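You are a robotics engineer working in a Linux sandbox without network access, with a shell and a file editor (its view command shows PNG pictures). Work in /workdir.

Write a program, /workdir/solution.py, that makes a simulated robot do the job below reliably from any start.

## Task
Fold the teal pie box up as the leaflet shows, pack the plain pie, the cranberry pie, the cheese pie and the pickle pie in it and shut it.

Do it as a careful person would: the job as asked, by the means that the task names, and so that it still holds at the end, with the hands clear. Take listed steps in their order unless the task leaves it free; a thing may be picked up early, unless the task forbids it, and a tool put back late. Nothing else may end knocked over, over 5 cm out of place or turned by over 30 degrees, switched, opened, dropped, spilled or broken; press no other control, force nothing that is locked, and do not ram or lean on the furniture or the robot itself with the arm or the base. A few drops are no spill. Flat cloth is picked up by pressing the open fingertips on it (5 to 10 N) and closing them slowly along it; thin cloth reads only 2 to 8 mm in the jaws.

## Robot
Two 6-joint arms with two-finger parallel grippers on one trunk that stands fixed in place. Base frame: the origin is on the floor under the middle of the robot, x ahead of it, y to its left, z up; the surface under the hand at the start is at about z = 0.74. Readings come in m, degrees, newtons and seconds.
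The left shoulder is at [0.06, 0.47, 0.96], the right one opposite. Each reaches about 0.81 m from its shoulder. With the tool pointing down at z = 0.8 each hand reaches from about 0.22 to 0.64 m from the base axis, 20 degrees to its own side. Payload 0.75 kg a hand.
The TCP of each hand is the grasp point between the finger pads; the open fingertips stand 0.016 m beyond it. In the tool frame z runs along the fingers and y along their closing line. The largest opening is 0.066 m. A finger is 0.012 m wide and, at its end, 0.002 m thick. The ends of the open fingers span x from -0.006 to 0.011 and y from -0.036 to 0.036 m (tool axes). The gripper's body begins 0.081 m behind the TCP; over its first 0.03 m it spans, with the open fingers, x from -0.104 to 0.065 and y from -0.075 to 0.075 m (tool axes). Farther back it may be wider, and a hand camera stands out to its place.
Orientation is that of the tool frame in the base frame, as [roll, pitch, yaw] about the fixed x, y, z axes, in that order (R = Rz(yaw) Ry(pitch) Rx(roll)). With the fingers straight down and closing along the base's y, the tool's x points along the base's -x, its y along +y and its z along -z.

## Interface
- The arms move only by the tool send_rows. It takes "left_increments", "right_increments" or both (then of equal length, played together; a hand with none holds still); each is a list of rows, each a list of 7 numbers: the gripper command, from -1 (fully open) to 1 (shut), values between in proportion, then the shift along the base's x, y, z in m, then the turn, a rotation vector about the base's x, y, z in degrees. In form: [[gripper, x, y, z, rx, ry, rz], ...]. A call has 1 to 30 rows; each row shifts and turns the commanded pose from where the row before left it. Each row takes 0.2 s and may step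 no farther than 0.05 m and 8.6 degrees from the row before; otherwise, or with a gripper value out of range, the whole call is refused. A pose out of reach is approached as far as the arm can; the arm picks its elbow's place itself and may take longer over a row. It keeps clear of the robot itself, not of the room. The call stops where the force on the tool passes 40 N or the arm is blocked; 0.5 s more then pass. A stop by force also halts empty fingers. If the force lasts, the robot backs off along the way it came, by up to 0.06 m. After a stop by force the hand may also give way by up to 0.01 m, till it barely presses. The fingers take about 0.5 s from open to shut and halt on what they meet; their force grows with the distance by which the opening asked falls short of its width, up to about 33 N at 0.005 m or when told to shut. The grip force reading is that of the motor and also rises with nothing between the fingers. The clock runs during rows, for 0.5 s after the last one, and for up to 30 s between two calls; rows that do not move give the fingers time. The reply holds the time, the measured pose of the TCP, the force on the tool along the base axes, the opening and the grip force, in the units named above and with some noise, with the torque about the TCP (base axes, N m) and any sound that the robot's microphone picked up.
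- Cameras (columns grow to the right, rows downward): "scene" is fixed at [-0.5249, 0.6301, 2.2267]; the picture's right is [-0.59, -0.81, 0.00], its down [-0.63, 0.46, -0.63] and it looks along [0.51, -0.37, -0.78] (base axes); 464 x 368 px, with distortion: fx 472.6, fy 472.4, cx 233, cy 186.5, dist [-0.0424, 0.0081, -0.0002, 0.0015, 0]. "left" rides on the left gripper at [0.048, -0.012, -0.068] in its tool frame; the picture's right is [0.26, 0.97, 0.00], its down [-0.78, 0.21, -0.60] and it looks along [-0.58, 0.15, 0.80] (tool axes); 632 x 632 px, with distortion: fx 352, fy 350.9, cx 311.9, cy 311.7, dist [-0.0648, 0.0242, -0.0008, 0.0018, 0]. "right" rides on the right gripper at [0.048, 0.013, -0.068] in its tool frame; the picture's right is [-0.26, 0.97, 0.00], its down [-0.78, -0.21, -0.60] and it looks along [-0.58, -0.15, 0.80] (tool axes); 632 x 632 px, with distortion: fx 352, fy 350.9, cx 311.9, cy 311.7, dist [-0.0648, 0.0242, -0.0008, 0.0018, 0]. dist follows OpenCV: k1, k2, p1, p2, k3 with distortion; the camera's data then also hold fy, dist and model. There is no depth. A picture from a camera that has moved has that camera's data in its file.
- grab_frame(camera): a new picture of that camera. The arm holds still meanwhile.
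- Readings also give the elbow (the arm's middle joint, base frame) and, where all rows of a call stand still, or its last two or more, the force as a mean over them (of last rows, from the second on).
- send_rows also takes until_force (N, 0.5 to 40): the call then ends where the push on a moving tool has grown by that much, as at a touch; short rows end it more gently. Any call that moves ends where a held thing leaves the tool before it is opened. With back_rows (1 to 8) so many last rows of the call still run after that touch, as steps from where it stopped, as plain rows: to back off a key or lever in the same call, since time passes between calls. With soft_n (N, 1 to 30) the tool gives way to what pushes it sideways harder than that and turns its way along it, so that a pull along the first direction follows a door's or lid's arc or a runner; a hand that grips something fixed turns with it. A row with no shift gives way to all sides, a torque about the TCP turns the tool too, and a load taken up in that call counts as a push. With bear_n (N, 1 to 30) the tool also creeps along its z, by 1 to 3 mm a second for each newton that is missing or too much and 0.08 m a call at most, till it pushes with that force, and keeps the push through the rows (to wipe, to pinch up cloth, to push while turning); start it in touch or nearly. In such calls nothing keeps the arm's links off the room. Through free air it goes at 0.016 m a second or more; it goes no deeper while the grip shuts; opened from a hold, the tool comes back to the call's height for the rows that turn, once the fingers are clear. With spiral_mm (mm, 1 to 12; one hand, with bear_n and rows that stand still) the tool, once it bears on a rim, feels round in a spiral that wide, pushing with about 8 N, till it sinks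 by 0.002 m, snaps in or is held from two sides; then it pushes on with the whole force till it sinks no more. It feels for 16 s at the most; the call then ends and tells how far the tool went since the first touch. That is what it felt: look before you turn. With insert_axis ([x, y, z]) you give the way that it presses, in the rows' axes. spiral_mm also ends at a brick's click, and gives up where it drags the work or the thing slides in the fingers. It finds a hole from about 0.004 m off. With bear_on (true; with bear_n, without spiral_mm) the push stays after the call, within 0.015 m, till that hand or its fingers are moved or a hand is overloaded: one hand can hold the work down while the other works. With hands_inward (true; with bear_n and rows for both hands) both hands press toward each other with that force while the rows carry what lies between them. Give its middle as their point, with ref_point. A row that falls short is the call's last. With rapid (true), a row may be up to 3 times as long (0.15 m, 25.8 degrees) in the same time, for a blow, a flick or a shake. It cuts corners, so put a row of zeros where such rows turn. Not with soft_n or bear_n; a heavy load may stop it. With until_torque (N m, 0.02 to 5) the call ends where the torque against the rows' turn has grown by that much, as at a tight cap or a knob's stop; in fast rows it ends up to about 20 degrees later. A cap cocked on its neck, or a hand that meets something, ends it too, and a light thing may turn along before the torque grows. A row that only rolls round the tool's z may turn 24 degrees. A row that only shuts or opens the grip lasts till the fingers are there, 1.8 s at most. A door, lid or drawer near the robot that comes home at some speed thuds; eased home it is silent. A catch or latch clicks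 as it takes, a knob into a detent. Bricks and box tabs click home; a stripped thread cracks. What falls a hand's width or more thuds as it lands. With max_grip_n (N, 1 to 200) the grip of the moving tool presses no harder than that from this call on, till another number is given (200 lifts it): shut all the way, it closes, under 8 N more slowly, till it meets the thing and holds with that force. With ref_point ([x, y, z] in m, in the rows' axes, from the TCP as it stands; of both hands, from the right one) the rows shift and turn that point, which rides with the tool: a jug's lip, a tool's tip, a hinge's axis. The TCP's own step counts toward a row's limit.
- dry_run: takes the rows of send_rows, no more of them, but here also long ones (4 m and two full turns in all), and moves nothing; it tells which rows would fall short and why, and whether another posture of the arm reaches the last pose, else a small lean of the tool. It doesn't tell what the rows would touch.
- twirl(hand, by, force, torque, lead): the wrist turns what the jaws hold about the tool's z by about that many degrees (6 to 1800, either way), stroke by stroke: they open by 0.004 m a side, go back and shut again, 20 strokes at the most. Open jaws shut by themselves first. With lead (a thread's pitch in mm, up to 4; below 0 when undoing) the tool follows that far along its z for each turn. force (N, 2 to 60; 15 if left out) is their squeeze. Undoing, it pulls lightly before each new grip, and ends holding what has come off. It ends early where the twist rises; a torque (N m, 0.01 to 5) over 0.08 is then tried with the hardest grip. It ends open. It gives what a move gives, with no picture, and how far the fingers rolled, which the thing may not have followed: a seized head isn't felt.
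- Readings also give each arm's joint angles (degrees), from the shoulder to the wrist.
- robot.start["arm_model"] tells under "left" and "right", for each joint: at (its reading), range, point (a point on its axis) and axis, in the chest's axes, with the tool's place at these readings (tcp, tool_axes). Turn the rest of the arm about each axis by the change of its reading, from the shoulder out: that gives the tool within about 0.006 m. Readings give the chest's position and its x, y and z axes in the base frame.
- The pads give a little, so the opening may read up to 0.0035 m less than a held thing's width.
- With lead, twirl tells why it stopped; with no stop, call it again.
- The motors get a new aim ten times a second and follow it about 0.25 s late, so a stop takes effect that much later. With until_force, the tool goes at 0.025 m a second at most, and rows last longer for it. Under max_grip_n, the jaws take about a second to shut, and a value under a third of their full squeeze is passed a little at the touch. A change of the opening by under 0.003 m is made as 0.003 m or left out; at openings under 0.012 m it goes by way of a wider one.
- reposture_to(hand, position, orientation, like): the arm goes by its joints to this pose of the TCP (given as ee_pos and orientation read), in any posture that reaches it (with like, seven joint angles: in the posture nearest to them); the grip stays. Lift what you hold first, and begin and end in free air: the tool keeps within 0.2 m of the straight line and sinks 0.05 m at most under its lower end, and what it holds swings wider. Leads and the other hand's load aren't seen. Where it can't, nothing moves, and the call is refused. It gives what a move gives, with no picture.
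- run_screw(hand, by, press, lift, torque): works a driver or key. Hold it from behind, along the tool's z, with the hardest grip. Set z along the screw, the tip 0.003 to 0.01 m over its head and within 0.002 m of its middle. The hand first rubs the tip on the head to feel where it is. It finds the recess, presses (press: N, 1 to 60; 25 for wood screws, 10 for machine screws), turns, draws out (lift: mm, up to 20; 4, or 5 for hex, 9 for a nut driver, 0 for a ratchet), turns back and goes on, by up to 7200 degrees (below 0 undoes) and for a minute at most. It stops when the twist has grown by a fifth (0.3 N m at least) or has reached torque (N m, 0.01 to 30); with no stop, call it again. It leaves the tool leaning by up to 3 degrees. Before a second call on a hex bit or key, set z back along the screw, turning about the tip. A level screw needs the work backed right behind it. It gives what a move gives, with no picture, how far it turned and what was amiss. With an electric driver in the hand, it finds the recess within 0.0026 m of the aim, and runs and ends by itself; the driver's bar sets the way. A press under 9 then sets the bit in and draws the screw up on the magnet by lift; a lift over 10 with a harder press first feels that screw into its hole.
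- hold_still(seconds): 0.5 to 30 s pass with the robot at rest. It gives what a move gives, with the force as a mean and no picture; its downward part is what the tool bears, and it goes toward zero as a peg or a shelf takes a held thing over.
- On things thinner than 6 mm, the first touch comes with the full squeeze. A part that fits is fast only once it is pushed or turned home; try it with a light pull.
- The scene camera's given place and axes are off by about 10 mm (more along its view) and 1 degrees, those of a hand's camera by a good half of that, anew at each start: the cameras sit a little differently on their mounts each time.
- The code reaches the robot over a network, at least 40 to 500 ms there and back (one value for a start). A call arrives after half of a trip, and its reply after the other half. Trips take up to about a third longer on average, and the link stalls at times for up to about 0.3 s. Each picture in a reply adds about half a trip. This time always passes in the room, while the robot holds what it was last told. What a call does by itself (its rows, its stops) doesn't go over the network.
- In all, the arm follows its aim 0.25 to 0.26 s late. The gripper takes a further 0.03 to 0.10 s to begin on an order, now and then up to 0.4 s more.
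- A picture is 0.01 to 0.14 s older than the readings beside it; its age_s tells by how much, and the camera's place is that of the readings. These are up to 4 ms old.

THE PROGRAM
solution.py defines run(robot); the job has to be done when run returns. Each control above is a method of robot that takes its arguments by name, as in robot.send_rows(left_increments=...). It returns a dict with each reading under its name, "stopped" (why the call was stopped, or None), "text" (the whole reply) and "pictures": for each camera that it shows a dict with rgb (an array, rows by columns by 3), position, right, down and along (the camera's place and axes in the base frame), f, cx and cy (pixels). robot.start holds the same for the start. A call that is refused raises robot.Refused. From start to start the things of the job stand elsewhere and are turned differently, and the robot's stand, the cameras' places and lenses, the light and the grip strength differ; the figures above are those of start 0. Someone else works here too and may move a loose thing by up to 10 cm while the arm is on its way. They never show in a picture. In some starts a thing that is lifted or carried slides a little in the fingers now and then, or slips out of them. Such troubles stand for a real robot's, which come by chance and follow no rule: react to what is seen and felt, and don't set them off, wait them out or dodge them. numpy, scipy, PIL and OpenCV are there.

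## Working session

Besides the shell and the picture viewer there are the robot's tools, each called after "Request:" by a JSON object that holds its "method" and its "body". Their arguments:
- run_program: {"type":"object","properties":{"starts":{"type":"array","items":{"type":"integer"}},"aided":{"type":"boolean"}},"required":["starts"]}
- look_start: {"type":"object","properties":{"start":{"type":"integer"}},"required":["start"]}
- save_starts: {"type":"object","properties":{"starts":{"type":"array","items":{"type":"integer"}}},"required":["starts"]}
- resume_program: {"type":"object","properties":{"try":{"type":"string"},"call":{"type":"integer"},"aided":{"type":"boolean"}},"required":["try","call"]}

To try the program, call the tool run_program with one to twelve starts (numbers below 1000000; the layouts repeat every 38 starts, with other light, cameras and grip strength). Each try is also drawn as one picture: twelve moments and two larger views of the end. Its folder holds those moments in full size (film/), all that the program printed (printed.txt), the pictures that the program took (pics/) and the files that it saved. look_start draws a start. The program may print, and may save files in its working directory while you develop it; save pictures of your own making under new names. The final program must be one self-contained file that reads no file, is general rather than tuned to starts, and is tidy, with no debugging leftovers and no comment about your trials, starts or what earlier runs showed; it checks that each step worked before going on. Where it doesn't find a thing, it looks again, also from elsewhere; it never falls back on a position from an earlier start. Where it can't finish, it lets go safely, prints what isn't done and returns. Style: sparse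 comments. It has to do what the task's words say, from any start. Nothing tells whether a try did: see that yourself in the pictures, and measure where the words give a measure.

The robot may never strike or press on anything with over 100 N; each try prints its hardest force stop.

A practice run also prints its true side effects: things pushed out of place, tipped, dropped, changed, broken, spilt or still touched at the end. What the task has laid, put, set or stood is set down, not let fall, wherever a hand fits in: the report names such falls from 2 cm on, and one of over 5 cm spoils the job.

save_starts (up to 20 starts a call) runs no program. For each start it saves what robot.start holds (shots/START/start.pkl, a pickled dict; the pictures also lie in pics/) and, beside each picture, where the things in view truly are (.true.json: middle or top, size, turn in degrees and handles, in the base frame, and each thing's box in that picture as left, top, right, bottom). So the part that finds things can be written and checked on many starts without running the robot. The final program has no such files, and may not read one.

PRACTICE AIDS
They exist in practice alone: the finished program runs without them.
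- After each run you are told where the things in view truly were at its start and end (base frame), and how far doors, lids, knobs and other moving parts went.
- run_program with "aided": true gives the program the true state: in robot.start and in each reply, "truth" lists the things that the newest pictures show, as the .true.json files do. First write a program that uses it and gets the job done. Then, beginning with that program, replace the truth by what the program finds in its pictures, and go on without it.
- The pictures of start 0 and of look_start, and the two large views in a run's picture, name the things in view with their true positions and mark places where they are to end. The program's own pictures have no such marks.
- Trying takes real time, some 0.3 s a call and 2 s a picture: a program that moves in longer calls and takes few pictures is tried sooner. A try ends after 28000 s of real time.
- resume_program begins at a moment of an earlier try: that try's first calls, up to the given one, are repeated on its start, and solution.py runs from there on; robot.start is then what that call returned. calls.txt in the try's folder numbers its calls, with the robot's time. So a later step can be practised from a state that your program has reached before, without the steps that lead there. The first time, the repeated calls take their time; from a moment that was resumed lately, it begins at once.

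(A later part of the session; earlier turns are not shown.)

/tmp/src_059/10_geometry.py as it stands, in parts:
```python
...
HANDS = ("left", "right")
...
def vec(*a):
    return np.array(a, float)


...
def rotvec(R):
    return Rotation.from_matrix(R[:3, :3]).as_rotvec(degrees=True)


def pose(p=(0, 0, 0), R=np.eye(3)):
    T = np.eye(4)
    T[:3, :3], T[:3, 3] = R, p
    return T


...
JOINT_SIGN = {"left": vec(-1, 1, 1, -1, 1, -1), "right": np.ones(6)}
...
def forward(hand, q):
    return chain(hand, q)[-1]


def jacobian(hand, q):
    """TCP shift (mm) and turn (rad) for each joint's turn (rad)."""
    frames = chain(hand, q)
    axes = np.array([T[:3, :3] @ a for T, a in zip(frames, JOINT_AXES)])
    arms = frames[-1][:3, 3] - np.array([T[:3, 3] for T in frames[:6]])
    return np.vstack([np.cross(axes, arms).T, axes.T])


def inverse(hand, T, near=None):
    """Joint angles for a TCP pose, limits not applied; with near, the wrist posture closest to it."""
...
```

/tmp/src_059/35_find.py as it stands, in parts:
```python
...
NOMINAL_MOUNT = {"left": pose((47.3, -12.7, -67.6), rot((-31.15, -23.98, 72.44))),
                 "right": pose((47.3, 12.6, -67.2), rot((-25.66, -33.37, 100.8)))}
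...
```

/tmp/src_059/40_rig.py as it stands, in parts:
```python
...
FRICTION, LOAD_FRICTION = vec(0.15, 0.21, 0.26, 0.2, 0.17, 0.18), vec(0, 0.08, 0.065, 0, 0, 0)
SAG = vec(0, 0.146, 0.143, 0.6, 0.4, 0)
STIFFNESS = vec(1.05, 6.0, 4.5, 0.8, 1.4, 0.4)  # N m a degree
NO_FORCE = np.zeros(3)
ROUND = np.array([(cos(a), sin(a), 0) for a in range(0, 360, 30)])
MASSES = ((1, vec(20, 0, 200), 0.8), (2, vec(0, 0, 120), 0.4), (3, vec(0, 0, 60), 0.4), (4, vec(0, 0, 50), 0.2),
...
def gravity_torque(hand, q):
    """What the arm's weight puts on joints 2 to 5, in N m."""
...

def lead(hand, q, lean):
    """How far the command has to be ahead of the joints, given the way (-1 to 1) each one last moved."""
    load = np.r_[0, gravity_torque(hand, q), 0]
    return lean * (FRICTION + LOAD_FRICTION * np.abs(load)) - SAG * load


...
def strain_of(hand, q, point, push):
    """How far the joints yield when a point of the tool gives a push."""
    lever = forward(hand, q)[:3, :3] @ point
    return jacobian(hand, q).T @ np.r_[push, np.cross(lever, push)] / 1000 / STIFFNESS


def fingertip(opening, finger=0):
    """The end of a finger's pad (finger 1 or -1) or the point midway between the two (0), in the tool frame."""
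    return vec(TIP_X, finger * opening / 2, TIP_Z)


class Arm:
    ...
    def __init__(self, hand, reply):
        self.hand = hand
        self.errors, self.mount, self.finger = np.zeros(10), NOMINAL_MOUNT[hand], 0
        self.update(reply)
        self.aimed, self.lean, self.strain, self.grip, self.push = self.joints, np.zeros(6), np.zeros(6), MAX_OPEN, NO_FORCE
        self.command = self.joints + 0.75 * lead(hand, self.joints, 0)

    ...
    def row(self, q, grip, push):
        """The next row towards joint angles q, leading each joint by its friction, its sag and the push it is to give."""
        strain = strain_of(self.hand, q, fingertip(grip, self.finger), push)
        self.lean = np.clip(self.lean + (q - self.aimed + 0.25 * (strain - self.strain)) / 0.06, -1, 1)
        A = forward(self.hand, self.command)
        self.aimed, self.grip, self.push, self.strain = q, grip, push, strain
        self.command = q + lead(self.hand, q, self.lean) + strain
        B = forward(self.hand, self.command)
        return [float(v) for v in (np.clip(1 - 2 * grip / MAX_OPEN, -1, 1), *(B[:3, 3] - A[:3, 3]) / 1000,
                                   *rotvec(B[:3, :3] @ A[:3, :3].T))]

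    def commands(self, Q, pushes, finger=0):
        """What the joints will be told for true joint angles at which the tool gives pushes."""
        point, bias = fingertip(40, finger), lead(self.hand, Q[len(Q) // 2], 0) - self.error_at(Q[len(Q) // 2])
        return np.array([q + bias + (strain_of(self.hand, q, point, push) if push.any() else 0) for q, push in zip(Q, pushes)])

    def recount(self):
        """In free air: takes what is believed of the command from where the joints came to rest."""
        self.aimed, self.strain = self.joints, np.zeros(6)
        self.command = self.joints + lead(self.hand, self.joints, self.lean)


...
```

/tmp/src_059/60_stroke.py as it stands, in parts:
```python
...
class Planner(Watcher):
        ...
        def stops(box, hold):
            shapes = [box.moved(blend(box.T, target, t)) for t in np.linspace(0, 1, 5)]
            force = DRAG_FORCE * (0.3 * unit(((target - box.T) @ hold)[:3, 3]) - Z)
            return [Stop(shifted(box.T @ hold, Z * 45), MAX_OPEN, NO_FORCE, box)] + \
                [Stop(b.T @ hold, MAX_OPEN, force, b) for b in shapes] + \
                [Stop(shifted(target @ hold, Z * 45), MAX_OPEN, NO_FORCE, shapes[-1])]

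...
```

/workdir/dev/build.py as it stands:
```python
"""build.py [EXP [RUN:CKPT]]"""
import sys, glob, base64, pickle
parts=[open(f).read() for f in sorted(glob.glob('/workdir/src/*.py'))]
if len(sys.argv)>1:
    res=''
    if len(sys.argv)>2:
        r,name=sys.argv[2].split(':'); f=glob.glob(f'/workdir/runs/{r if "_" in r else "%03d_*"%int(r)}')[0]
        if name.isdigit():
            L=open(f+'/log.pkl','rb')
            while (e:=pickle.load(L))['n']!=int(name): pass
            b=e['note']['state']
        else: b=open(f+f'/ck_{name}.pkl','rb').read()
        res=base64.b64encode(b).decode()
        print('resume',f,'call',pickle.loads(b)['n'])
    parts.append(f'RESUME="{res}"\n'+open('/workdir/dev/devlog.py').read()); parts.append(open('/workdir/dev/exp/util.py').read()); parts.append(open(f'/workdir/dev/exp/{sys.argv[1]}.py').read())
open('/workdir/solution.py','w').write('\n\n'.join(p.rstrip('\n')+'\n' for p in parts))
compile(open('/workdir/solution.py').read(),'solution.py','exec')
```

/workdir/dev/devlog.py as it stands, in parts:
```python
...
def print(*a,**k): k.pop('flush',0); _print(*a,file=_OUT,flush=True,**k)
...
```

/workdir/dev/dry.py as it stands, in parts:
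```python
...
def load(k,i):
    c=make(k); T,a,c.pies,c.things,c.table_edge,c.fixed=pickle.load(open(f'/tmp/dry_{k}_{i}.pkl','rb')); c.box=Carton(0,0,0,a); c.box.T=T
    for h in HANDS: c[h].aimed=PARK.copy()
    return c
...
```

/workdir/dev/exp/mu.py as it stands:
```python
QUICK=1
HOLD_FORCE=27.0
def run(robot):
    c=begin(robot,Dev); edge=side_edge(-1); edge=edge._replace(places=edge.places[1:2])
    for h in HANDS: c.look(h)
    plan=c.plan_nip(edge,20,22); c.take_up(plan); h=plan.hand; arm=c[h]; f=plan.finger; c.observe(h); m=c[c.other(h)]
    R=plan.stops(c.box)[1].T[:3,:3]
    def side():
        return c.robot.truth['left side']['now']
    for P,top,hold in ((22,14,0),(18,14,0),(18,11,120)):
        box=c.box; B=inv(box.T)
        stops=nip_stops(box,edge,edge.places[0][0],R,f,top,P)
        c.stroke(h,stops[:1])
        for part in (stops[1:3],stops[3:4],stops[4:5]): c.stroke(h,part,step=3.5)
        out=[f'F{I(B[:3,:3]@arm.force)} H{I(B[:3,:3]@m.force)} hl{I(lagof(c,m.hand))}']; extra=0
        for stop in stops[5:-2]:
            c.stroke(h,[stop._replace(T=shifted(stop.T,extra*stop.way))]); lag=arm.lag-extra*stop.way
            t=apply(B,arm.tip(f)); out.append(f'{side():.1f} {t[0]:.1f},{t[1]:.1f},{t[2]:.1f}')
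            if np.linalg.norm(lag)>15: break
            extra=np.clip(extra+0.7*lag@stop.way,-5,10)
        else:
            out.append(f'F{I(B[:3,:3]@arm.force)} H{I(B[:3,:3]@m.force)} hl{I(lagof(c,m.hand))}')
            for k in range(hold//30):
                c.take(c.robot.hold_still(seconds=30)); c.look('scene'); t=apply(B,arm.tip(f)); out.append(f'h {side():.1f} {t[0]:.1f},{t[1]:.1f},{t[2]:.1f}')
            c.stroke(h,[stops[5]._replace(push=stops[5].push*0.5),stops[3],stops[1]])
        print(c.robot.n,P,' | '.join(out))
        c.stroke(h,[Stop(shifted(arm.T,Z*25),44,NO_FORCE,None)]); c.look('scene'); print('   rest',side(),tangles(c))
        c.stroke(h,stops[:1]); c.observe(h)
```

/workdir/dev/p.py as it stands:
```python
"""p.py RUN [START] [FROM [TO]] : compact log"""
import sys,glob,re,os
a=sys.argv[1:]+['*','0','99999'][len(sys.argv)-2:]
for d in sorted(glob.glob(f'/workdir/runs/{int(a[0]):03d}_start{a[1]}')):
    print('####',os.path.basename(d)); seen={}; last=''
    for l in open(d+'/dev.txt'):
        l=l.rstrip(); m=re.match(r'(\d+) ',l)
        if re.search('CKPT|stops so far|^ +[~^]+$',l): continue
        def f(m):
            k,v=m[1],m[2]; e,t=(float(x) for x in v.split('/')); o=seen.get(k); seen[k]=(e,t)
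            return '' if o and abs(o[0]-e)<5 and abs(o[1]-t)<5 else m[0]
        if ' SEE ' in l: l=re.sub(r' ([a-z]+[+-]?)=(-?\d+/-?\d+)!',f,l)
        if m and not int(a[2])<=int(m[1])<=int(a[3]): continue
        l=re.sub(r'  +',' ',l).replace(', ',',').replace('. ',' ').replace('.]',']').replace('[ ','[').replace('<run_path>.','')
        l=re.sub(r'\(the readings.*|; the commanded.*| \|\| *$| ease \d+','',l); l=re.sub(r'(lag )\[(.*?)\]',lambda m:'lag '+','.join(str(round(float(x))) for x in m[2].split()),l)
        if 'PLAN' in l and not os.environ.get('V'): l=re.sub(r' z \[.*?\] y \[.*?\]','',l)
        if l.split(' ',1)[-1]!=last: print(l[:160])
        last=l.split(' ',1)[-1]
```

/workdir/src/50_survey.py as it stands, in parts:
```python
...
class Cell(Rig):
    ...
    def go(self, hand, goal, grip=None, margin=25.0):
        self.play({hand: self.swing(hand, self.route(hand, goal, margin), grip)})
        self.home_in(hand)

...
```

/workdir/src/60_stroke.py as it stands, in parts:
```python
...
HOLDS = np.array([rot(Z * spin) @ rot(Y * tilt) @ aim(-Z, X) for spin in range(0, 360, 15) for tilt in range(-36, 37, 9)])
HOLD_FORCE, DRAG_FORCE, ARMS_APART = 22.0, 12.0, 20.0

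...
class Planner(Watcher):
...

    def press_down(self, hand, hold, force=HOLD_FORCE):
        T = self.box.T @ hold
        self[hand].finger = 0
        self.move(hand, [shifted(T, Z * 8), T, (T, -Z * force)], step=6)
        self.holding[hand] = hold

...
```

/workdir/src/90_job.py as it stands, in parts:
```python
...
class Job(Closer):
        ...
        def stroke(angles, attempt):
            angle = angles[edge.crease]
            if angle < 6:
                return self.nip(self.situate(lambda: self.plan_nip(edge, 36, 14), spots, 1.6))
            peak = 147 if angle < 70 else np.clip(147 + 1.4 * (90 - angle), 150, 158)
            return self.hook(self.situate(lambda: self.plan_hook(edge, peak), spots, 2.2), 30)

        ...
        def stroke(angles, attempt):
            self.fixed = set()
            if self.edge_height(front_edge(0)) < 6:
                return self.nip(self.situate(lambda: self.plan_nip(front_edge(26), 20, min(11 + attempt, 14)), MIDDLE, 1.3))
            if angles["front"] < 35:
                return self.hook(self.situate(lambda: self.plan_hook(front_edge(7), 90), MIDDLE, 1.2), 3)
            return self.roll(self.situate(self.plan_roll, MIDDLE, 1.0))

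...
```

Request:
{"method": "resume_program", "body": {"try": "062_start31", "call": 252, "aided": true}}

```text
start 31: the program crashed; ended at 620 s after 13 calls; force stops 0; side effects: pie box is still touched; pie box left side is still touched; picture: runs/069_start31/film.png
truly, at the start (base frame, m): teal pie box middle [0.501, 0.212, 0.741], turned 13.0 degrees; plain pie middle [0.571, -0.145, 0.76], turned -154.0 degrees; teal pie box inside top [0.501, 0.214, 0.743], turned 13.0 degrees; cranberry pie middle [0.492, -0.184, 0.76], turned -114.0 degrees; cheese pie middle [0.61, -0.224, 0.76], turned -74.0 degrees; pickle pie middle [0.531, -0.263, 0.76], turned -34.0 degrees; teal pie box left side middle [0.395, 0.187, 0.741], turned to 0.0 degrees (shut 90.0, open 0.0); teal pie box left front ear middle [0.422, 0.073, 0.741], turned to -0.0 degrees (shut 90.0, open 0.0); teal pie box left back ear middle [0.369, 0.298, 0.741], turned to 0.0 degrees (shut 90.0, open 0.0); teal pie box front wall middle [0.528, 0.101, 0.741], turned to -0.0 degrees (shut 90.0, open 0.0); teal pie box back wall middle [0.475, 0.323, 0.741], turned to -0.0 degrees (shut 90.0, open 0.0); teal pie box wall top middle [0.533, 0.076, 0.741], turned to -0.0 degrees (shut 90.0, open 0.0); teal pie box inner wall middle [0.539, 0.051, 0.741], turned to 0.0 degrees (shut 90.0, open 0.0); teal pie box left lid wing middle [0.353, 0.41, 0.741], turned to 0.0 degrees (shut 90.0, open 0.0); teal pie box right side middle [0.608, 0.237, 0.741], turned to 0.0 degrees (shut 90.0, open 0.0); teal pie box lid middle [0.45, 0.429, 0.741], turned to 0.0 degrees (shut 90.0, open 0.0)
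truly, at the end (base frame, m): teal pie box middle [0.423, 0.082, 0.741], turned 23.0 degrees; plain pie middle [0.571, -0.145, 0.76], turned -154.0 degrees; teal pie box inside top [0.422, 0.083, 0.743], turned 23.0 degrees; cheese pie middle [0.61, -0.224, 0.76], turned -74.0 degrees; pickle pie middle [0.531, -0.263, 0.76], turned -34.0 degrees; teal pie box left side middle [0.322, 0.038, 0.742], turned to 0.6 degrees (shut 90.0, open 0.0); teal pie box right side middle [0.501, 0.115, 0.764], turned to 92.3 degrees (shut 90.0, open 0.0); teal pie box back wall middle [0.377, 0.186, 0.742], turned to 0.0 degrees (shut 90.0, open 0.0); teal pie box left back ear middle [0.277, 0.143, 0.742], turned to 0.3 degrees (shut 90.0, open 0.0); teal pie box front wall middle [0.468, -0.023, 0.742], turned to 0.1 degrees (shut 90.0, open 0.0); teal pie box left front ear middle [0.369, -0.069, 0.742], turned to 0.3 degrees (shut 90.0, open 0.0); teal pie box right back ear middle [0.471, 0.221, 0.764], turned to -34.2 degrees (shut 90.0, open 0.0); teal pie box right front ear middle [0.56, 0.019, 0.765], turned to -34.1 degrees (shut 90.0, open 0.0); teal pie box inner wall middle [0.488, -0.071, 0.742], turned to -0.0 degrees (shut 90.0, open 0.0); teal pie box lid middle [0.334, 0.286, 0.741], turned to -0.0 degrees (shut 90.0, open 0.0); teal pie box left lid wing middle [0.241, 0.25, 0.742], turned to 0.0 degrees (shut 90.0, open 0.0)
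truly, parts that move: teal pie box left side turns from 90 (shut) to 0 (open) degrees: 0 at the start, 0 to 0.6 on the way, 0.6 at the end; teal pie box left front ear turns from 90 (shut) to 0 (open) degrees: -0 at the start, -0 to 0.3 on the way, 0.3 at the end; teal pie box left back ear turns from 90 (shut) to 0 (open) degrees: 0 at the start, 0 to 0.3 on the way, 0.3 at the end; teal pie box front wall turns from 90 (shut) to 0 (open) degrees: -0 at the start, -0 to 0.1 on the way, 0.1 at the end; teal pie box back wall turns from 90 (shut) to 0 (open) degrees: -0 at the start, -0.1 to -0 on the way, 0 at the end; teal pie box wall top turns from 90 (shut) to 0 (open) degrees: -0 at the start, -0 to -0 on the way, -0 at the end; teal pie box inner wall turns from 90 (shut) to 0 (open) degrees: 0 at the start, 0 to 0 on the way, -0 at the end; teal pie box left lid wing turns from 90 (shut) to 0 (open) degrees: 0 at the start, 0 to 0 on the way, 0 at the end
Traceback (most recent call last):
  File "solution.py", line 2593, in run
    c.stroke(h,[stop._replace(T=shifted(stop.T,extra*stop.way))]); lag=arm.lag-extra*stop.way
    ~~~~~~~~^^^^^^^^^^^^^^^^^^^^^^^^^^^^^^^^^^^^^^^^^^^^^^^^^^^^^
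  File "solution.py", line 1628, in stroke
    self.play(tracks, **options)
    ~~~~~~~~~^^^^^^^^^^^^^^^^^^^
  File "solution.py", line 1001, in play
    raise Astray(stopped)
<run_path>.Astray: stopped in row 1 (right hand): the arm was blocked (hand on something outside); the commanded pose is now the measured one
```

```bash
cd /workdir && cat runs/069_start31/dev.txt | cut -c1-420
```

```text
254 PLAN 1.58 r+1 at [-123, 1, 24] z [33, -15, -93] y [-93, 10, -34] ease 17 hold [13, 2]
265 ! stopped in row 1 (right hand): the arm was blocked (hand on something outside); the commanded pose is now the measured one
```

```bash
cd /workdir && cat > dev/cmd.py <<'EOF'
"""cmd.py RUN START FROM TO hand: command minus reading per call"""
exec(open('/workdir/dev/lib.py').read())
d=f'/workdir/runs/{int(sys.argv[1]):03d}_start{sys.argv[2]}'; a,b=int(sys.argv[3]),int(sys.argv[4]); h=sys.argv[5]
f=open(d+'/log.pkl','rb')
while True:
    try: e=pickle.load(f)
    except EOFError: break
    r=e['reply']
    if not a<=e['n']<=b or h+'_ee_pos' not in r or not e['note']: continue
    C=forward(h,e['note'][h]['command']); p=np.array(r[h+'_ee_pos'])*1000
    R=Rotation.from_euler('xyz',r[h+'_orientation'],degrees=True).as_matrix()
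    print(e['n'],'off',np.round(C[:3,3]-p),round(np.linalg.norm(C[:3,3]-p)),'rot',round(np.linalg.norm(rotvec(C[:3,:3]@R.T))),'F',np.round(r[h+'_force']),'p',np.round(p),(r['stopped'] or '')[:60])
EOF
python3 dev/cmd.py 69 31 259 266 right; python3 dev/cmd.py 69 31 259 266 left; grep -l "was blocked" runs/0[4-6]*/dev.txt | xargs grep -H "was blocked" | cut -c1-130 | head
```

```text
259 off [ 2.  5. 15.] 16 rot 2 F [1. 4. 0.] p [312.  20. 801.] 
261 off [0. 6. 7.] 9 rot 1 F [-3. -6.  2.] p [311.  22. 802.] 
262 off [2. 2. 3.] 4 rot 1 F [-2. -5.  7.] p [316.  24. 765.] 
263 off [7. 3. 7.] 10 rot 1 F [-4. -8.  4.] p [320.  26. 765.] 
264 off [ 83. -20.  42.] 95 rot 9 F [-23.  -7.  -3.] p [322.  29. 765.] 
265 off [ 83. -20.  44.] 96 rot 10 F [-3. -6.  2.] p [322.  28. 768.] stopped in row 1 (right hand): the arm was blocked (hand on 
259 off [ -7.  12. -23.] 27 rot 3 F [-3.  2. 31.] p [431.  92. 759.] 
261 off [ -9.  15. -29.] 33 rot 4 F [ 3. -1. 36.] p [431.  92. 759.] 
262 off [ -9.  15. -29.] 33 rot 4 F [ 3. -2. 35.] p [431.  92. 759.] 
263 off [-12.  12. -29.] 33 rot 4 F [-1.  2. 32.] p [431.  92. 759.] 
264 off [-55. -20. -29.] 65 rot 8 F [12.  8. 29.] p [431.  94. 759.] 
265 off [-54. -19. -30.] 64 rot 7 F [ 0. -1. -0.] p [430.  92. 759.] stopped in row 1 (right hand): the arm was blocked (hand on 
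runs/060_start2/dev.txt:7 ! stopped in row 5 (left hand): the arm was blocked (arm near the other arm); the commanded pose is now 
runs/060_start2/dev.txt:The right hand is not clear: stopped in row 5 (left hand): the arm was blocked (arm near the other arm); t
runs/062_start8/dev.txt:53 ! stopped in row 2 (left hand): the arm was blocked (hand on something outside); the commanded pose is 
runs/062_start8/dev.txt:53 RECOVER <run_path>.Astray: stopped in row 2 (left hand): the arm was blocked (hand on something outside
runs/062_start8/dev.txt:76 ! stopped in row 2 (left hand): the arm was blocked (hand on something outside); the commanded pose is 
runs/062_start8/dev.txt:76 RECOVER <run_path>.Astray: stopped in row 2 (left hand): the arm was blocked (hand on something outside
runs/069_start31/dev.txt:265 ! stopped in row 1 (right hand): the arm was blocked (hand on something outside); the commanded pose 
```

```bash
cd /workdir && python3 dev/cmd.py 62 8 50 53 left; python3 dev/cmd.py 62 8 74 76 left; python3 dev/p.py 62 8 40 98; cat > dev/maxoff.py <<'EOF'
exec(open('/workdir/dev/lib.py').read())
import glob
for d in sorted(glob.glob('/workdir/runs/062_*')):
    f=open(d+'/log.pkl','rb'); out=[]
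    while True:
        try: e=pickle.load(f)
        except EOFError: break
        r=e['reply']
        if e['name']!='send_rows' or not e['note']: continue
        for h in HANDS:
            C=forward(h,e['note'][h]['command']); p=np.array(r[h+'_ee_pos'])*1000
            if not r['stopped']: out.append((round(np.linalg.norm(C[:3,3]-p)),e['n'],h[0]))
    print(d[-8:],sorted(out)[::-1][:4])
EOF
python3 dev/maxoff.py
```

```text
50 off [-56. -41.   8.] 70 rot 6 F [14.  8.  0.] p [401.  72. 764.] 
51 off [-54. -43.  17.] 71 rot 6 F [17.  4. -6.] p [401.  72. 766.] 
52 off [-57. -44.  18.] 74 rot 6 F [20.  4. -5.] p [401.  72. 770.] 
53 off [-59. -45.  19.] 77 rot 7 F [ 0. -1.  0.] p [401.  72. 772.] stopped in row 2 (left hand): the arm was blocked (hand on s
74 off [-56. -41.   8.] 70 rot 6 F [16.  8.  0.] p [395.  79. 762.] 
75 off [-52. -45.  18.] 71 rot 6 F [15.  9. -5.] p [393.  81. 762.] 
76 off [-56. -47.  19.] 75 rot 7 F [-0.  1. -0.] p [394.  82. 766.] stopped in row 2 (left hand): the arm was blocked (hand on s
#### 062_start8
42 == the side+ wall is not up
42 PLAN 1.42 l+1 at [123,-61,25] hold [-41,-52]
53 ! stopped in row 2 (left hand): the arm was blocked (hand on something outside)
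53 RECOVER Astray: stopped in row 2 (left hand): the arm was blocked (hand on something outside)
62 SEE l [277,69] 31 side+=0/-0 fear+=0/0 bear+=-0/0 || box=273,69,31
62 PLAN 1.47 l-1 at [123,-55,22] hold [-40,-77]
76 ! stopped in row 2 (left hand): the arm was blocked (hand on something outside)
76 RECOVER Astray: stopped in row 2 (left hand): the arm was blocked (hand on something outside)
86 SEE l [274,67] 32 side+=1/1 fear+=0/0 bear+=0/0 || box=271,69,32
86 PLAN 1.45 l+1 at [122,-1,22] hold [-40,-3]
2_start0 [(85, 110, 'r'), (85, 109, 'r'), (78, 59, 'l'), (77, 60, 'l')]
_start20 [(89, 175, 'r'), (88, 174, 'r'), (87, 156, 'r'), (86, 173, 'r')]
_start24 [(92, 141, 'r'), (92, 140, 'r'), (90, 142, 'r'), (90, 139, 'r')]
_start31 [(94, 182, 'r'), (92, 183, 'r'), (91, 232, 'r'), (91, 216, 'r')]
2_start8 [(74, 52, 'l'), (71, 75, 'l'), (71, 51, 'l'), (70, 74, 'l')]
```

```bash
cd /workdir && cat > dev/maxoff.py <<'EOF'
exec(open('/workdir/dev/lib.py').read())
import glob
np.set_printoptions(precision=1,suppress=True)
allr=[]
for d in sorted(glob.glob('/workdir/runs/062_*')+glob.glob('/workdir/runs/069_*')):
    f=open(d+'/log.pkl','rb')
    while True:
        try: e=pickle.load(f)
        except EOFError: break
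        r=e['reply']
        if e['name']!='send_rows' or not e['note']: continue
        for h in HANDS:
            q=np.delete(r[h+'_joint angles'],2)*JOINT_SIGN[h]; dq=e['note'][h]['command']-q
            C=forward(h,e['note'][h]['command']); p=np.array(r[h+'_ee_pos'])*1000
            b='blocked' in (r['stopped'] or '') and h in r['stopped']
            if b or not r['stopped']: allr.append((b,dq,np.linalg.norm(C[:3,3]-p),d[-8:],e['n'],h[0],len(next(iter(e['kw'].values())))))
for a in allr:
    if a[0]: print('B',a[1],round(a[2]),*a[3:])
for j in range(6):
    for a in sorted([a for a in allr if not a[0]],key=lambda a:-abs(a[1][j]))[:3]: print(j+1,a[1],round(a[2]),*a[3:])
EOF
python3 dev/maxoff.py
```

```text
B [-7.6 -2.1  0.3 -1.5  1.8 -1.3] 77 2_start8 53 l 2
B [-7.6 -1.9  0.  -1.9  1.3 -0.2] 75 2_start8 76 l 2
B [-7.5 -3.1 -1.6 -3.7 -1.9  1. ] 96 _start31 265 r 1
1 [-7.5 -2.   0.8 -1.3  1.3 -1.5] 78 2_start0 59 l 2
1 [-7.5 -3.1 -1.2 -3.8 -2.3  1.1] 95 _start31 264 r 5
1 [-7.5 -1.4  0.4 -1.1  1.5 -1.8] 77 2_start0 60 l 2
2 [-6.6 -4.3 -1.3 -2.   0.5 -1. ] 92 _start31 183 r 4
2 [-4.7 -3.9 -2.6 -1.7 -0.5 -0.7] 80 _start31 341 r 3
2 [-4.4 -3.8 -2.3 -1.7 -0.7 -0.7] 76 _start31 340 r 3
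3 [-0.1  1.2 -4.2 -0.4  2.2 -0.8] 12 _start31 326 l 12
3 [-5.  -2.9 -3.6 -1.2  0.4 -0.8] 85 2_start0 109 r 2
3 [-5.1 -2.9 -3.3 -1.2 -0.2 -0.7] 85 2_start0 110 r 3
4 [-7.5 -3.1 -1.2 -3.8 -2.3  1.1] 95 _start31 264 r 5
4 [-6.9 -1.6 -0.5 -3.3  1.1  1. ] 68 2_start8 101 l 2
4 [-6.8 -1.6 -0.4 -3.3  1.   0.8] 68 2_start8 102 l 2
5 [-4.5 -0.8  0.  -0.4  2.3 -0.6] 46 _start20 96 l 1
5 [-6.  -2.  -1.2  0.4 -2.3 -2.3] 77 _start24 136 r 3
5 [-7.5 -3.1 -1.2 -3.8 -2.3  1.1] 95 _start31 264 r 5
6 [ 0.4 -1.  -0.8 -2.3 -0.4  2.6] 16 2_start8 459 l 2
6 [-6.  -2.  -1.2  0.4 -2.3 -2.3] 77 _start24 136 r 3
6 [-6.  -3.1 -0.7  0.6 -1.7 -2.2] 79 _start24 137 r 2
```

```bash
cd /workdir && cat > dev/fric.py <<'EOF'
exec(open('/workdir/dev/lib.py').read())
import glob
np.set_printoptions(precision=2,suppress=True,linewidth=200)
for d in sorted(glob.glob('/workdir/runs/062_*')):
    f=open(d+'/log.pkl','rb'); D={h:[] for h in HANDS}; prev={}
    while True:
        try: e=pickle.load(f)
        except EOFError: break
        r=e['reply']
        if e['name']!='send_rows' or not e['note']: continue
        st=pickle.loads(e['note']['state'])
        for h in HANDS:
            a=st['arms'][h]
            read=pose(np.asarray(r[h+'_ee_pos'])*1000,Rotation.from_euler('xyz',r[h+'_orientation'],degrees=True).as_matrix())
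            q=inverse(h,read,np.delete(r[h+'_joint angles'],2)*JOINT_SIGN[h])
            if h in prev and not r['stopped'] and not a['push'].any() and read[2,3]>800:
                D[h].append((a['command']-q,a['lean'],np.r_[0,gravity_torque(h,q),0],np.abs(q-prev[h])>1.5,a['aimed']-q))
            prev[h]=q
    for h in HANDS:
        dq,lean,load,moved,err=map(np.array,zip(*D[h])); out=[]
        for j in range(6):
            ok=moved[:,j]&(np.abs(lean[:,j])>0.99)&(np.abs(err[:,j])<1.2)
            model=lean[ok,j]*(FRICTION[j]+LOAD_FRICTION[j]*np.abs(load[ok,j]))
            A=np.c_[model,-SAG[j]*load[ok,j]] if 0<j<5 else model[:,None]
            x=np.linalg.lstsq(A,dq[ok,j],rcond=None)[0]; res=dq[ok,j]-A@x
            out.append(f'{x} {1.48*np.median(np.abs(res)):.2f}')
        print(d[-7:],h[0],ok.sum(),*out)
EOF
python3 dev/fric.py
```

```text
_start0 l 74 [1.16] 0.19 [0.99 1.  ] 0.18 [0.75 1.08] 0.31 [1.17 0.64] 0.36 [1.59 0.98] 0.31 [1.23] 0.34
_start0 r 76 [0.75] 0.18 [1.   0.95] 0.28 [0.9  1.15] 0.48 [0.96 1.58] 0.30 [1.46 1.22] 0.33 [1.1] 0.41
start20 l 87 [1.28] 0.17 [1.   0.94] 0.17 [0.71 1.11] 0.31 [0.9  1.13] 0.26 [1.74 1.21] 0.36 [1.25] 0.35
start20 r 91 [0.89] 0.18 [1.11 0.97] 0.18 [0.72 1.22] 0.26 [0.98 1.03] 0.32 [ 1.6 -0.2] 0.38 [1.17] 0.37
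start24 l 30 [0.74] 0.21 [1.04 1.01] 0.20 [0.67 1.05] 0.33 [0.98 0.81] 0.13 [1.46 0.95] 0.31 [1.47] 0.34
start24 r 18 [0.73] 0.09 [1.14 1.16] 0.15 [0.85 0.76] 0.38 [1.14 1.15] 0.19 [0.88 1.34] 0.37 [1.37] 0.33
start31 l 44 [0.99] 0.10 [0.99 1.03] 0.21 [0.81 1.15] 0.34 [0.74 0.92] 0.26 [1.18 1.47] 0.38 [0.96] 0.40
start31 r 36 [1.21] 0.09 [1.   1.04] 0.26 [0.5 0.9] 0.35 [0.72 1.31] 0.25 [ 0.99 -0.34] 0.37 [1.3] 0.41
_start8 l 86 [1.24] 0.15 [1.08 1.02] 0.29 [1.01 1.11] 0.30 [0.83 1.11] 0.27 [1.59 1.37] 0.33 [1.19] 0.37
_start8 r 66 [0.69] 0.19 [1.02 1.04] 0.22 [0.86 0.88] 0.38 [0.92 1.25] 0.26 [1.76 0.46] 0.34 [1.08] 0.28
```

```bash
cd /workdir && cp -r src /tmp/src_ctx10 && python3 - <<'EOF'
import re
p='src/40_rig.py'; s=open(p).read()
s=s.replace('''def lead(hand, q, lean):
    """How far the command has to be ahead of the joints, given the way (-1 to 1) each one last moved."""
    load = np.r_[0, gravity_torque(hand, q), 0]
    return lean * (FRICTION + LOAD_FRICTION * np.abs(load)) - SAG * load
''','''def lead(hand, q, lean, strain=0.0):
    """How far the command has to be ahead of the joints, given the way (-1 to 1) each one last moved and their strain."""
    load = np.r_[0, gravity_torque(hand, q), 0]
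    return lean * (FRICTION + LOAD_FRICTION * np.abs(load - strain * STIFFNESS)) - SAG * load + strain
''')
s=s.replace('''    """How far the joints yield when a point of the tool gives a push."""
    lever = forward(hand, q)[:3, :3] @ point
    return jacobian(hand, q).T @ np.r_[push, np.cross(lever, push)] / 1000 / STIFFNESS
''','''    """How far the joints yield when a point of the tool gives a push, or as much of it as the first joint can bear."""
    lever = forward(hand, q)[:3, :3] @ point
    strain = jacobian(hand, q).T @ np.r_[push, np.cross(lever, push)] / 1000 / STIFFNESS
    return strain / max(abs(strain[0]) / MOST_STRAIN, 1)
''')
s=s.replace("STIFFNESS = vec(1.05, 6.0, 4.5, 0.8, 1.4, 0.4)  # N m a degree\n","STIFFNESS = vec(1.05, 6.0, 4.5, 0.8, 1.4, 0.4)  # N m a degree\nMOST_STRAIN = 6.4\n")
s=s.replace("self.command = q + lead(self.hand, q, self.lean) + strain","self.command = q + lead(self.hand, q, self.lean, strain)")
s=s.replace('''        return np.array([q + bias + (strain_of(self.hand, q, point, push) if push.any() else 0) for q, push in zip(Q, pushes)])''',
'''        slack = 1 + LOAD_FRICTION * STIFFNESS
        return np.array([q + bias + (slack * strain_of(self.hand, q, point, push) if push.any() else 0) for q, push in zip(Q, pushes)])''')
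open(p,'w').write(s)
EOF
sed -i 's/^HOLD_FORCE=27.0/HOLD_FORCE=24.0/; s/plan_nip(edge,20,22)/plan_nip(edge,20,17)/; s/((22,14,0),(18,14,0),(18,11,120))/((17,14,0),(14,14,0),(17,12,120))/' dev/exp/mu.py && python3 dev/build.py mu 062_start31:252
```

```text
resume /workdir/runs/062_start31 call 252
```

Request:
{"method": "resume_program", "body": {"try": "062_start31", "call": 252, "aided": true}}

```text
start 31: the program crashed; ended at 622 s after 15 calls; force stops 1, the hardest at 40 N; side effects: pie box is still touched; picture: runs/070_start31/film.png
truly, at the start (base frame, m): teal pie box middle [0.501, 0.212, 0.741], turned 13.0 degrees; plain pie middle [0.571, -0.145, 0.76], turned -154.0 degrees; teal pie box inside top [0.501, 0.214, 0.743], turned 13.0 degrees; cranberry pie middle [0.492, -0.184, 0.76], turned -114.0 degrees; cheese pie middle [0.61, -0.224, 0.76], turned -74.0 degrees; pickle pie middle [0.531, -0.263, 0.76], turned -34.0 degrees; teal pie box left side middle [0.395, 0.187, 0.741], turned to 0.0 degrees (shut 90.0, open 0.0); teal pie box left front ear middle [0.422, 0.073, 0.741], turned to -0.0 degrees (shut 90.0, open 0.0); teal pie box left back ear middle [0.369, 0.298, 0.741], turned to 0.0 degrees (shut 90.0, open 0.0); teal pie box front wall middle [0.528, 0.101, 0.741], turned to -0.0 degrees (shut 90.0, open 0.0); teal pie box back wall middle [0.475, 0.323, 0.741], turned to -0.0 degrees (shut 90.0, open 0.0); teal pie box wall top middle [0.533, 0.076, 0.741], turned to -0.0 degrees (shut 90.0, open 0.0); teal pie box inner wall middle [0.539, 0.051, 0.741], turned to 0.0 degrees (shut 90.0, open 0.0); teal pie box left lid wing middle [0.353, 0.41, 0.741], turned to 0.0 degrees (shut 90.0, open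 0.0); teal pie box right side middle [0.608, 0.237, 0.741], turned to 0.0 degrees (shut 90.0, open 0.0); teal pie box lid middle [0.45, 0.429, 0.741], turned to 0.0 degrees (shut 90.0, open 0.0)
truly, at the end (base frame, m): teal pie box middle [0.435, 0.087, 0.741], turned 25.0 degrees; plain pie middle [0.571, -0.145, 0.76], turned -154.0 degrees; teal pie box inside top [0.434, 0.089, 0.743], turned 25.0 degrees; cheese pie middle [0.61, -0.224, 0.76], turned -74.0 degrees; pickle pie middle [0.531, -0.263, 0.76], turned -34.0 degrees; teal pie box left side middle [0.336, 0.041, 0.742], turned to 0.4 degrees (shut 90.0, open 0.0); teal pie box right side middle [0.513, 0.124, 0.764], turned to 92.1 degrees (shut 90.0, open 0.0); teal pie box back wall middle [0.387, 0.191, 0.742], turned to 0.1 degrees (shut 90.0, open 0.0); teal pie box left back ear middle [0.288, 0.144, 0.742], turned to 0.5 degrees (shut 90.0, open 0.0); teal pie box front wall middle [0.484, -0.016, 0.742], turned to 0.6 degrees (shut 90.0, open 0.0); teal pie box left front ear middle [0.386, -0.065, 0.742], turned to 0.3 degrees (shut 90.0, open 0.0); teal pie box right back ear middle [0.479, 0.229, 0.764], turned to -34.2 degrees (shut 90.0, open 0.0); teal pie box right front ear middle [0.575, 0.029, 0.765], turned to -34.0 degrees (shut 90.0, open 0.0); teal pie box inner wall middle [0.505, -0.063, 0.742], turned to -0.0 degrees (shut 90.0, open 0.0); teal pie box lid middle [0.341, 0.289, 0.742], turned to -0.1 degrees (shut 90.0, open 0.0); teal pie box left lid wing middle [0.249, 0.25, 0.742], turned to 0.0 degrees (shut 90.0, open 0.0)
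truly, parts that move: teal pie box left side turns from 90 (shut) to 0 (open) degrees: 0 at the start, 0 to 0.4 on the way, 0.4 at the end; teal pie box left front ear turns from 90 (shut) to 0 (open) degrees: -0 at the start, -0 to 0.3 on the way, 0.3 at the end; teal pie box left back ear turns from 90 (shut) to 0 (open) degrees: 0 at the start, 0 to 0.5 on the way, 0.5 at the end; teal pie box front wall turns from 90 (shut) to 0 (open) degrees: -0 at the start, -0 to 0.6 on the way, 0.6 at the end; teal pie box back wall turns from 90 (shut) to 0 (open) degrees: -0 at the start, -0.1 to 0.1 on the way, 0.1 at the end; teal pie box wall top turns from 90 (shut) to 0 (open) degrees: -0 at the start, -0 to -0 on the way, -0 at the end; teal pie box inner wall turns from 90 (shut) to 0 (open) degrees: 0 at the start, 0 to 0 on the way, -0 at the end; teal pie box left lid wing turns from 90 (shut) to 0 (open) degrees: 0 at the start, 0 to 0 on the way, 0 at the end
Traceback (most recent call last):
  File "solution.py", line 2593, in run
    for part in (stops[1:3],stops[3:4],stops[4:5]): c.stroke(h,part,step=3.5)
                                                    ~~~~~~~~^^^^^^^^^^^^^^^^^
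  File "solution.py", line 1631, in stroke
    self.play(tracks, **options)
    ~~~~~~~~~^^^^^^^^^^^^^^^^^^^
  File "solution.py", line 1004, in play
    raise Astray(stopped)
<run_path>.Astray: stopped in row 4 (left hand): the force on the tool passed its limit at 40 N (the readings are from after the stop); the commanded pose is now the measured one
```

```bash
cd /workdir && cat runs/070_start31/dev.txt | cut -c1-520
```

```text
254 PLAN 1.58 r+1 at [-123, 1, 24] z [33, -15, -93] y [-93, 10, -34] ease 17 hold [13, 2]
267 ! stopped in row 4 (left hand): the force on the tool passed its limit at 40 N (the readings are from after the stop); the commanded pose is now the mea
```

```bash
cd /workdir && python3 dev/cmd.py 70 31 259 267 right; python3 dev/cmd.py 70 31 259 267 left
```

```text
259 off [ 3. 10. 24.] 26 rot 3 F [ 0.  2. -3.] p [312.  21. 804.] 
260 off [2. 4. 7.] 8 rot 1 F [1. 2. 2.] p [311.  18. 800.] 
262 off [ 3.  7. 15.] 17 rot 2 F [-1. -0. -1.] p [311.  18. 801.] 
264 off [-0.  8.  9.] 12 rot 2 F [-2. -6.  0.] p [311.  20. 800.] 
265 off [2. 3. 4.] 6 rot 1 F [-1. -0. 10.] p [315.  23. 765.] 
266 off [8. 4. 7.] 11 rot 1 F [-4. -7.  3.] p [319.  26. 765.] 
267 off [63. -9. 36.] 73 rot 8 F [-4. -5.  1.] p [324.  26. 767.] stopped in row 4 (left hand): the force on the tool passed i
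259 off [ 4. -4. 15.] 16 rot 2 F [ 1.  0. -0.] p [433.  90. 801.] 
260 off [ 4. -4. 15.] 16 rot 2 F [ 2. -0. -1.] p [433.  90. 801.] 
262 off [ -5.  10. -19.] 22 rot 2 F [ 2. -2. 27.] p [431.  92. 759.] 
264 off [ -6.  12. -22.] 26 rot 3 F [ 2. -1. 29.] p [431.  92. 759.] 
265 off [ -6.  12. -22.] 26 rot 3 F [ 2. -1. 27.] p [431.  92. 759.] 
266 off [ -9.   9. -22.] 25 rot 3 F [ 1.  1. 29.] p [431.  92. 759.] 
267 off [-42. -15. -23.] 50 rot 6 F [3. 0. 7.] p [430.  93. 759.] stopped in row 4 (left hand): the force on the tool passed i
```

```bash
cd /workdir && python3 - <<'EOF'
p='src/40_rig.py'; s=open(p).read()
s=s.replace('''        self.lean = np.clip(self.lean + (q - self.aimed + 0.25 * (strain - self.strain)) / 0.06, -1, 1)
        A = forward(self.hand, self.command)
        self.aimed, self.grip, self.push, self.strain = q, grip, push, strain
        self.command = q + lead(self.hand, q, self.lean, strain)
''','''        A = forward(self.hand, self.command)
        self.braced = self.braced and q is self.aimed
        if self.braced:
            self.command = self.command + strain - self.strain
        else:
            self.lean = np.clip(self.lean + (q - self.aimed + 0.25 * (strain - self.strain)) / 0.06, -1, 1)
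            self.command = q + lead(self.hand, q, self.lean, strain)
        self.aimed, self.grip, self.push, self.strain = q, grip, push, strain
''')
s=s.replace("self.errors, self.mount, self.finger = np.zeros(10), NOMINAL_MOUNT[hand], 0","self.errors, self.mount, self.finger, self.braced = np.zeros(10), NOMINAL_MOUNT[hand], 0, False")
s=s.replace("self.aimed, self.strain = self.joints, np.zeros(6)\n","self.aimed, self.strain, self.braced = self.joints, np.zeros(6), False\n")
s=s.replace('''    def commands(self, Q''','''    def brace(self, reading):
        """While the tool stands on something: from the next row on it bears down with a given force reading."""
        self.braced = True
        self.strain = self.strain - strain_of(self.hand, self.aimed, fingertip(self.grip), Z * np.clip(self.force[2] - reading, -9, 9))

    def commands(self, Q''')
open(p,'w').write(s)
p='src/60_stroke.py'; s=open(p).read()
s=s.replace("HOLD_FORCE, DRAG_FORCE, ARMS_APART = 22.0, 12.0, 20.0","HOLD_FORCE, HOLD_READING, DRAG_FORCE, ARMS_APART = 22.0, 31.0, 12.0, 20.0")
s=s.replace('''    def press_down(self, hand, hold, force=HOLD_FORCE):''','''    def press_down(self, hand, hold):''')
s=s.replace('''(T, -Z * force)], step=6)
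''','''(T, -Z * HOLD_FORCE)], step=6)
        self[hand].brace(HOLD_READING)
''')
open(p,'w').write(s)
p='dev/exp/mu.py'; s=open(p).read()
s=s.replace("HOLD_FORCE=24.0\ndef run(robot):","def run(robot):\n    try: go(robot)\n    except Exception as e: print('EXC',repr(e)[:200])\ndef go(robot):")
open(p,'w').write(s)
EOF
python3 dev/build.py mu 062_start31:252
```

```text
resume /workdir/runs/062_start31 call 252
```

Request:
{"method": "resume_program", "body": {"try": "062_start31", "call": 252, "aided": true}}

```text
start 31: the program ran to its end; ended at 790 s after 64 calls; force stops 0; side effects: pie box is still touched; picture: runs/071_start31/film.png
truly, at the start (base frame, m): teal pie box middle [0.501, 0.212, 0.741], turned 13.0 degrees; plain pie middle [0.571, -0.145, 0.76], turned -154.0 degrees; teal pie box inside top [0.501, 0.214, 0.743], turned 13.0 degrees; cranberry pie middle [0.492, -0.184, 0.76], turned -114.0 degrees; cheese pie middle [0.61, -0.224, 0.76], turned -74.0 degrees; pickle pie middle [0.531, -0.263, 0.76], turned -34.0 degrees; teal pie box left side middle [0.395, 0.187, 0.741], turned to 0.0 degrees (shut 90.0, open 0.0); teal pie box left front ear middle [0.422, 0.073, 0.741], turned to -0.0 degrees (shut 90.0, open 0.0); teal pie box left back ear middle [0.369, 0.298, 0.741], turned to 0.0 degrees (shut 90.0, open 0.0); teal pie box front wall middle [0.528, 0.101, 0.741], turned to -0.0 degrees (shut 90.0, open 0.0); teal pie box back wall middle [0.475, 0.323, 0.741], turned to -0.0 degrees (shut 90.0, open 0.0); teal pie box wall top middle [0.533, 0.076, 0.741], turned to -0.0 degrees (shut 90.0, open 0.0); teal pie box inner wall middle [0.539, 0.051, 0.741], turned to 0.0 degrees (shut 90.0, open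 0.0); teal pie box left lid wing middle [0.353, 0.41, 0.741], turned to 0.0 degrees (shut 90.0, open 0.0); teal pie box right side middle [0.608, 0.237, 0.741], turned to 0.0 degrees (shut 90.0, open 0.0); teal pie box lid middle [0.45, 0.429, 0.741], turned to 0.0 degrees (shut 90.0, open 0.0)
truly, at the end (base frame, m): teal pie box middle [0.418, 0.08, 0.741], turned 24.0 degrees; plain pie middle [0.571, -0.145, 0.76], turned -154.0 degrees; teal pie box inside top [0.417, 0.082, 0.743], turned 24.0 degrees; cheese pie middle [0.61, -0.224, 0.76], turned -74.0 degrees; pickle pie middle [0.531, -0.263, 0.76], turned -34.0 degrees; teal pie box left side middle [0.318, 0.035, 0.744], turned to 5.1 degrees (shut 90.0, open 0.0); teal pie box right side middle [0.496, 0.115, 0.764], turned to 92.3 degrees (shut 90.0, open 0.0); teal pie box back wall middle [0.371, 0.184, 0.741], turned to 0.0 degrees (shut 90.0, open 0.0); teal pie box front wall middle [0.465, -0.024, 0.742], turned to 0.1 degrees (shut 90.0, open 0.0); teal pie box left back ear middle [0.272, 0.139, 0.744], turned to 0.3 degrees (shut 90.0, open 0.0); teal pie box left front ear middle [0.367, -0.071, 0.744], turned to 0.3 degrees (shut 90.0, open 0.0); teal pie box right back ear middle [0.464, 0.221, 0.764], turned to -34.2 degrees (shut 90.0, open 0.0); teal pie box right front ear middle [0.557, 0.02, 0.765], turned to -34.1 degrees (shut 90.0, open 0.0); teal pie box inner wall middle [0.486, -0.071, 0.742], turned to -0.0 degrees (shut 90.0, open 0.0); teal pie box lid middle [0.326, 0.284, 0.741], turned to -0.0 degrees (shut 90.0, open 0.0); teal pie box left lid wing middle [0.234, 0.245, 0.742], turned to 0.0 degrees (shut 90.0, open 0.0)
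truly, parts that move: teal pie box left side turns from 90 (shut) to 0 (open) degrees: 0 at the start, 0 to 12.8 on the way, 5.1 at the end; teal pie box left front ear turns from 90 (shut) to 0 (open) degrees: -0 at the start, -0 to 0.3 on the way, 0.3 at the end; teal pie box left back ear turns from 90 (shut) to 0 (open) degrees: 0 at the start, 0 to 0.3 on the way, 0.3 at the end; teal pie box front wall turns from 90 (shut) to 0 (open) degrees: -0 at the start, -0 to 0.1 on the way, 0.1 at the end; teal pie box back wall turns from 90 (shut) to 0 (open) degrees: -0 at the start, -0.1 to -0 on the way, 0 at the end; teal pie box wall top turns from 90 (shut) to 0 (open) degrees: -0 at the start, -0 to -0 on the way, -0 at the end; teal pie box inner wall turns from 90 (shut) to 0 (open) degrees: 0 at the start, 0 to 0 on the way, -0 at the end; teal pie box left lid wing turns from 90 (shut) to 0 (open) degrees: 0 at the start, 0 to 0 on the way, 0 at the end
```

```bash
cd /workdir && cat runs/071_start31/dev.txt | cut -c1-520
```

```text
254 PLAN 1.65 r+1 at [-123, 1, 24] z [33, -15, -93] y [-93, 10, -34] ease 17 hold [13, 1]
272 17 F[-18, 4, -3] H[9, 3, 25] hl[-1, -2, -2] | 1.0 -131.1,-2.6,1.8 | 2.3 -131.1,-2.9,2.9 | 3.0 -131.0,-2.9,3.4 | 3.4 -130.9,-3.1,3.8 | 3.8 -130.8,-3.1,4.0 | 4.9 -130.7,-3.1,4.6 | 7.3 -130.5,-3.3,6.5 | F[-10, 10, -9] H[10, 1, 26] hl[-1, -2, -2]
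   rest 0.0 side+=92 fear+=-34 bear+=-34 box=420,81,24
288 14 F[-15, 0, -1] H[10, -2, 26] hl[-2, -2, -2] | 0.5 -132.1,-3.4,1.8 | 1.9 -132.0,-3.8,2.6 | 3.4 -132.0,-3.8,3.8 | 8.3 -131.7,-3.4,7.7 | 8.9 -131.6,-3.4,8.1 | 11.6 -130.9,-3.7,10.1 | 12.8 -131.0,-3.7,11.1 | F[-13, 4, -6] H[12, -5, 30] hl[-2, -2, -2]
   rest 0.0 box=420,82,24
312 17 F[-18, 3, -3] H[9, 1, 23] hl[-2, -2, -2] | 1.2 -131.8,-1.7,1.8 | 2.9 -131.5,-1.8,3.3 | 4.1 -131.5,-1.8,4.3 | 6.8 -131.2,-1.8,6.3 | 7.2 -131.1,-1.7,6.6 | 8.0 -131.2,-1.7,7.0 | 11.9 -130.5,-1.9,10.4 | F[-16, 4, -6] H[10, 0, 25] hl[-2, -2, -2] | h 5.5 -80.2,-44.6,33.0 | h 5.5 -78.0,-43.5,38.0 | h 5.5 -77.7,-43.4,39.9 | h 5.5 -77.5,-43.2,40.8
   rest 5.1 side-=5 box=418,80,24
```

```bash
cd /workdir && python3 - <<'EOF'
p='dev/exp/mu.py'; s=open(p).read()
s=s.replace("((17,14,0),(14,14,0),(17,12,120))","((16,9,4),(16,13,4),(16,36,0))").replace("for k in range(hold//30):","for k in range(hold):").replace("seconds=30","seconds=4")
s=s.replace("c.stroke(h,[stops[5]._replace(push=stops[5].push*0.5),stops[3],stops[1]])","c.stroke(h,stops[-2:])")
open(p,'w').write(s)
EOF
python3 dev/build.py mu 062_start31:252
```

```text
resume /workdir/runs/062_start31 call 252
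```

Request:
{"method": "resume_program", "body": {"try": "062_start31", "call": 252, "aided": true}}

```text
start 31: the program ran to its end; ended at 701 s after 64 calls; force stops 0; side effects: pie box is still touched; picture: runs/072_start31/film.png
truly, at the start (base frame, m): teal pie box middle [0.501, 0.212, 0.741], turned 13.0 degrees; plain pie middle [0.571, -0.145, 0.76], turned -154.0 degrees; teal pie box inside top [0.501, 0.214, 0.743], turned 13.0 degrees; cranberry pie middle [0.492, -0.184, 0.76], turned -114.0 degrees; cheese pie middle [0.61, -0.224, 0.76], turned -74.0 degrees; pickle pie middle [0.531, -0.263, 0.76], turned -34.0 degrees; teal pie box left side middle [0.395, 0.187, 0.741], turned to 0.0 degrees (shut 90.0, open 0.0); teal pie box left front ear middle [0.422, 0.073, 0.741], turned to -0.0 degrees (shut 90.0, open 0.0); teal pie box left back ear middle [0.369, 0.298, 0.741], turned to 0.0 degrees (shut 90.0, open 0.0); teal pie box front wall middle [0.528, 0.101, 0.741], turned to -0.0 degrees (shut 90.0, open 0.0); teal pie box back wall middle [0.475, 0.323, 0.741], turned to -0.0 degrees (shut 90.0, open 0.0); teal pie box wall top middle [0.533, 0.076, 0.741], turned to -0.0 degrees (shut 90.0, open 0.0); teal pie box inner wall middle [0.539, 0.051, 0.741], turned to 0.0 degrees (shut 90.0, open 0.0); teal pie box left lid wing middle [0.353, 0.41, 0.741], turned to 0.0 degrees (shut 90.0, open 0.0); teal pie box right side middle [0.608, 0.237, 0.741], turned to 0.0 degrees (shut 90.0, open 0.0); teal pie box lid middle [0.45, 0.429, 0.741], turned to 0.0 degrees (shut 90.0, open 0.0)
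truly, at the end (base frame, m): teal pie box middle [0.422, 0.081, 0.741], turned 23.0 degrees; plain pie middle [0.571, -0.145, 0.76], turned -154.0 degrees; teal pie box inside top [0.421, 0.083, 0.743], turned 23.0 degrees; cheese pie middle [0.61, -0.224, 0.76], turned -74.0 degrees; pickle pie middle [0.531, -0.263, 0.76], turned -34.0 degrees; teal pie box left side middle [0.326, 0.04, 0.755], turned to 37.1 degrees (shut 90.0, open 0.0); teal pie box right side middle [0.5, 0.115, 0.764], turned to 92.3 degrees (shut 90.0, open 0.0); teal pie box back wall middle [0.377, 0.186, 0.741], turned to 0.0 degrees (shut 90.0, open 0.0); teal pie box front wall middle [0.467, -0.024, 0.742], turned to 0.1 degrees (shut 90.0, open 0.0); teal pie box left back ear middle [0.281, 0.144, 0.755], turned to 0.3 degrees (shut 90.0, open 0.0); teal pie box left front ear middle [0.372, -0.067, 0.755], turned to 0.3 degrees (shut 90.0, open 0.0); teal pie box right back ear middle [0.47, 0.221, 0.764], turned to -34.2 degrees (shut 90.0, open 0.0); teal pie box right front ear middle [0.559, 0.018, 0.765], turned to -34.1 degrees (shut 90.0, open 0.0); teal pie box inner wall middle [0.487, -0.071, 0.742], turned to -0.0 degrees (shut 90.0, open 0.0); teal pie box lid middle [0.334, 0.286, 0.741], turned to -0.0 degrees (shut 90.0, open 0.0); teal pie box left lid wing middle [0.241, 0.25, 0.742], turned to 0.0 degrees (shut 90.0, open 0.0)
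truly, parts that move: teal pie box left side turns from 90 (shut) to 0 (open) degrees: 0 at the start, 0 to 68.3 on the way, 37.1 at the end; teal pie box left front ear turns from 90 (shut) to 0 (open) degrees: -0 at the start, -0 to 0.3 on the way, 0.3 at the end; teal pie box left back ear turns from 90 (shut) to 0 (open) degrees: 0 at the start, 0 to 0.3 on the way, 0.3 at the end; teal pie box front wall turns from 90 (shut) to 0 (open) degrees: -0 at the start, -0 to 0.1 on the way, 0.1 at the end; teal pie box back wall turns from 90 (shut) to 0 (open) degrees: -0 at the start, -0.1 to -0 on the way, 0 at the end; teal pie box wall top turns from 90 (shut) to 0 (open) degrees: -0 at the start, -0 to -0 on the way, -0 at the end; teal pie box inner wall turns from 90 (shut) to 0 (open) degrees: 0 at the start, 0 to 0 on the way, -0 at the end; teal pie box left lid wing turns from 90 (shut) to 0 (open) degrees: 0 at the start, 0 to 0 on the way, 0 at the end
```

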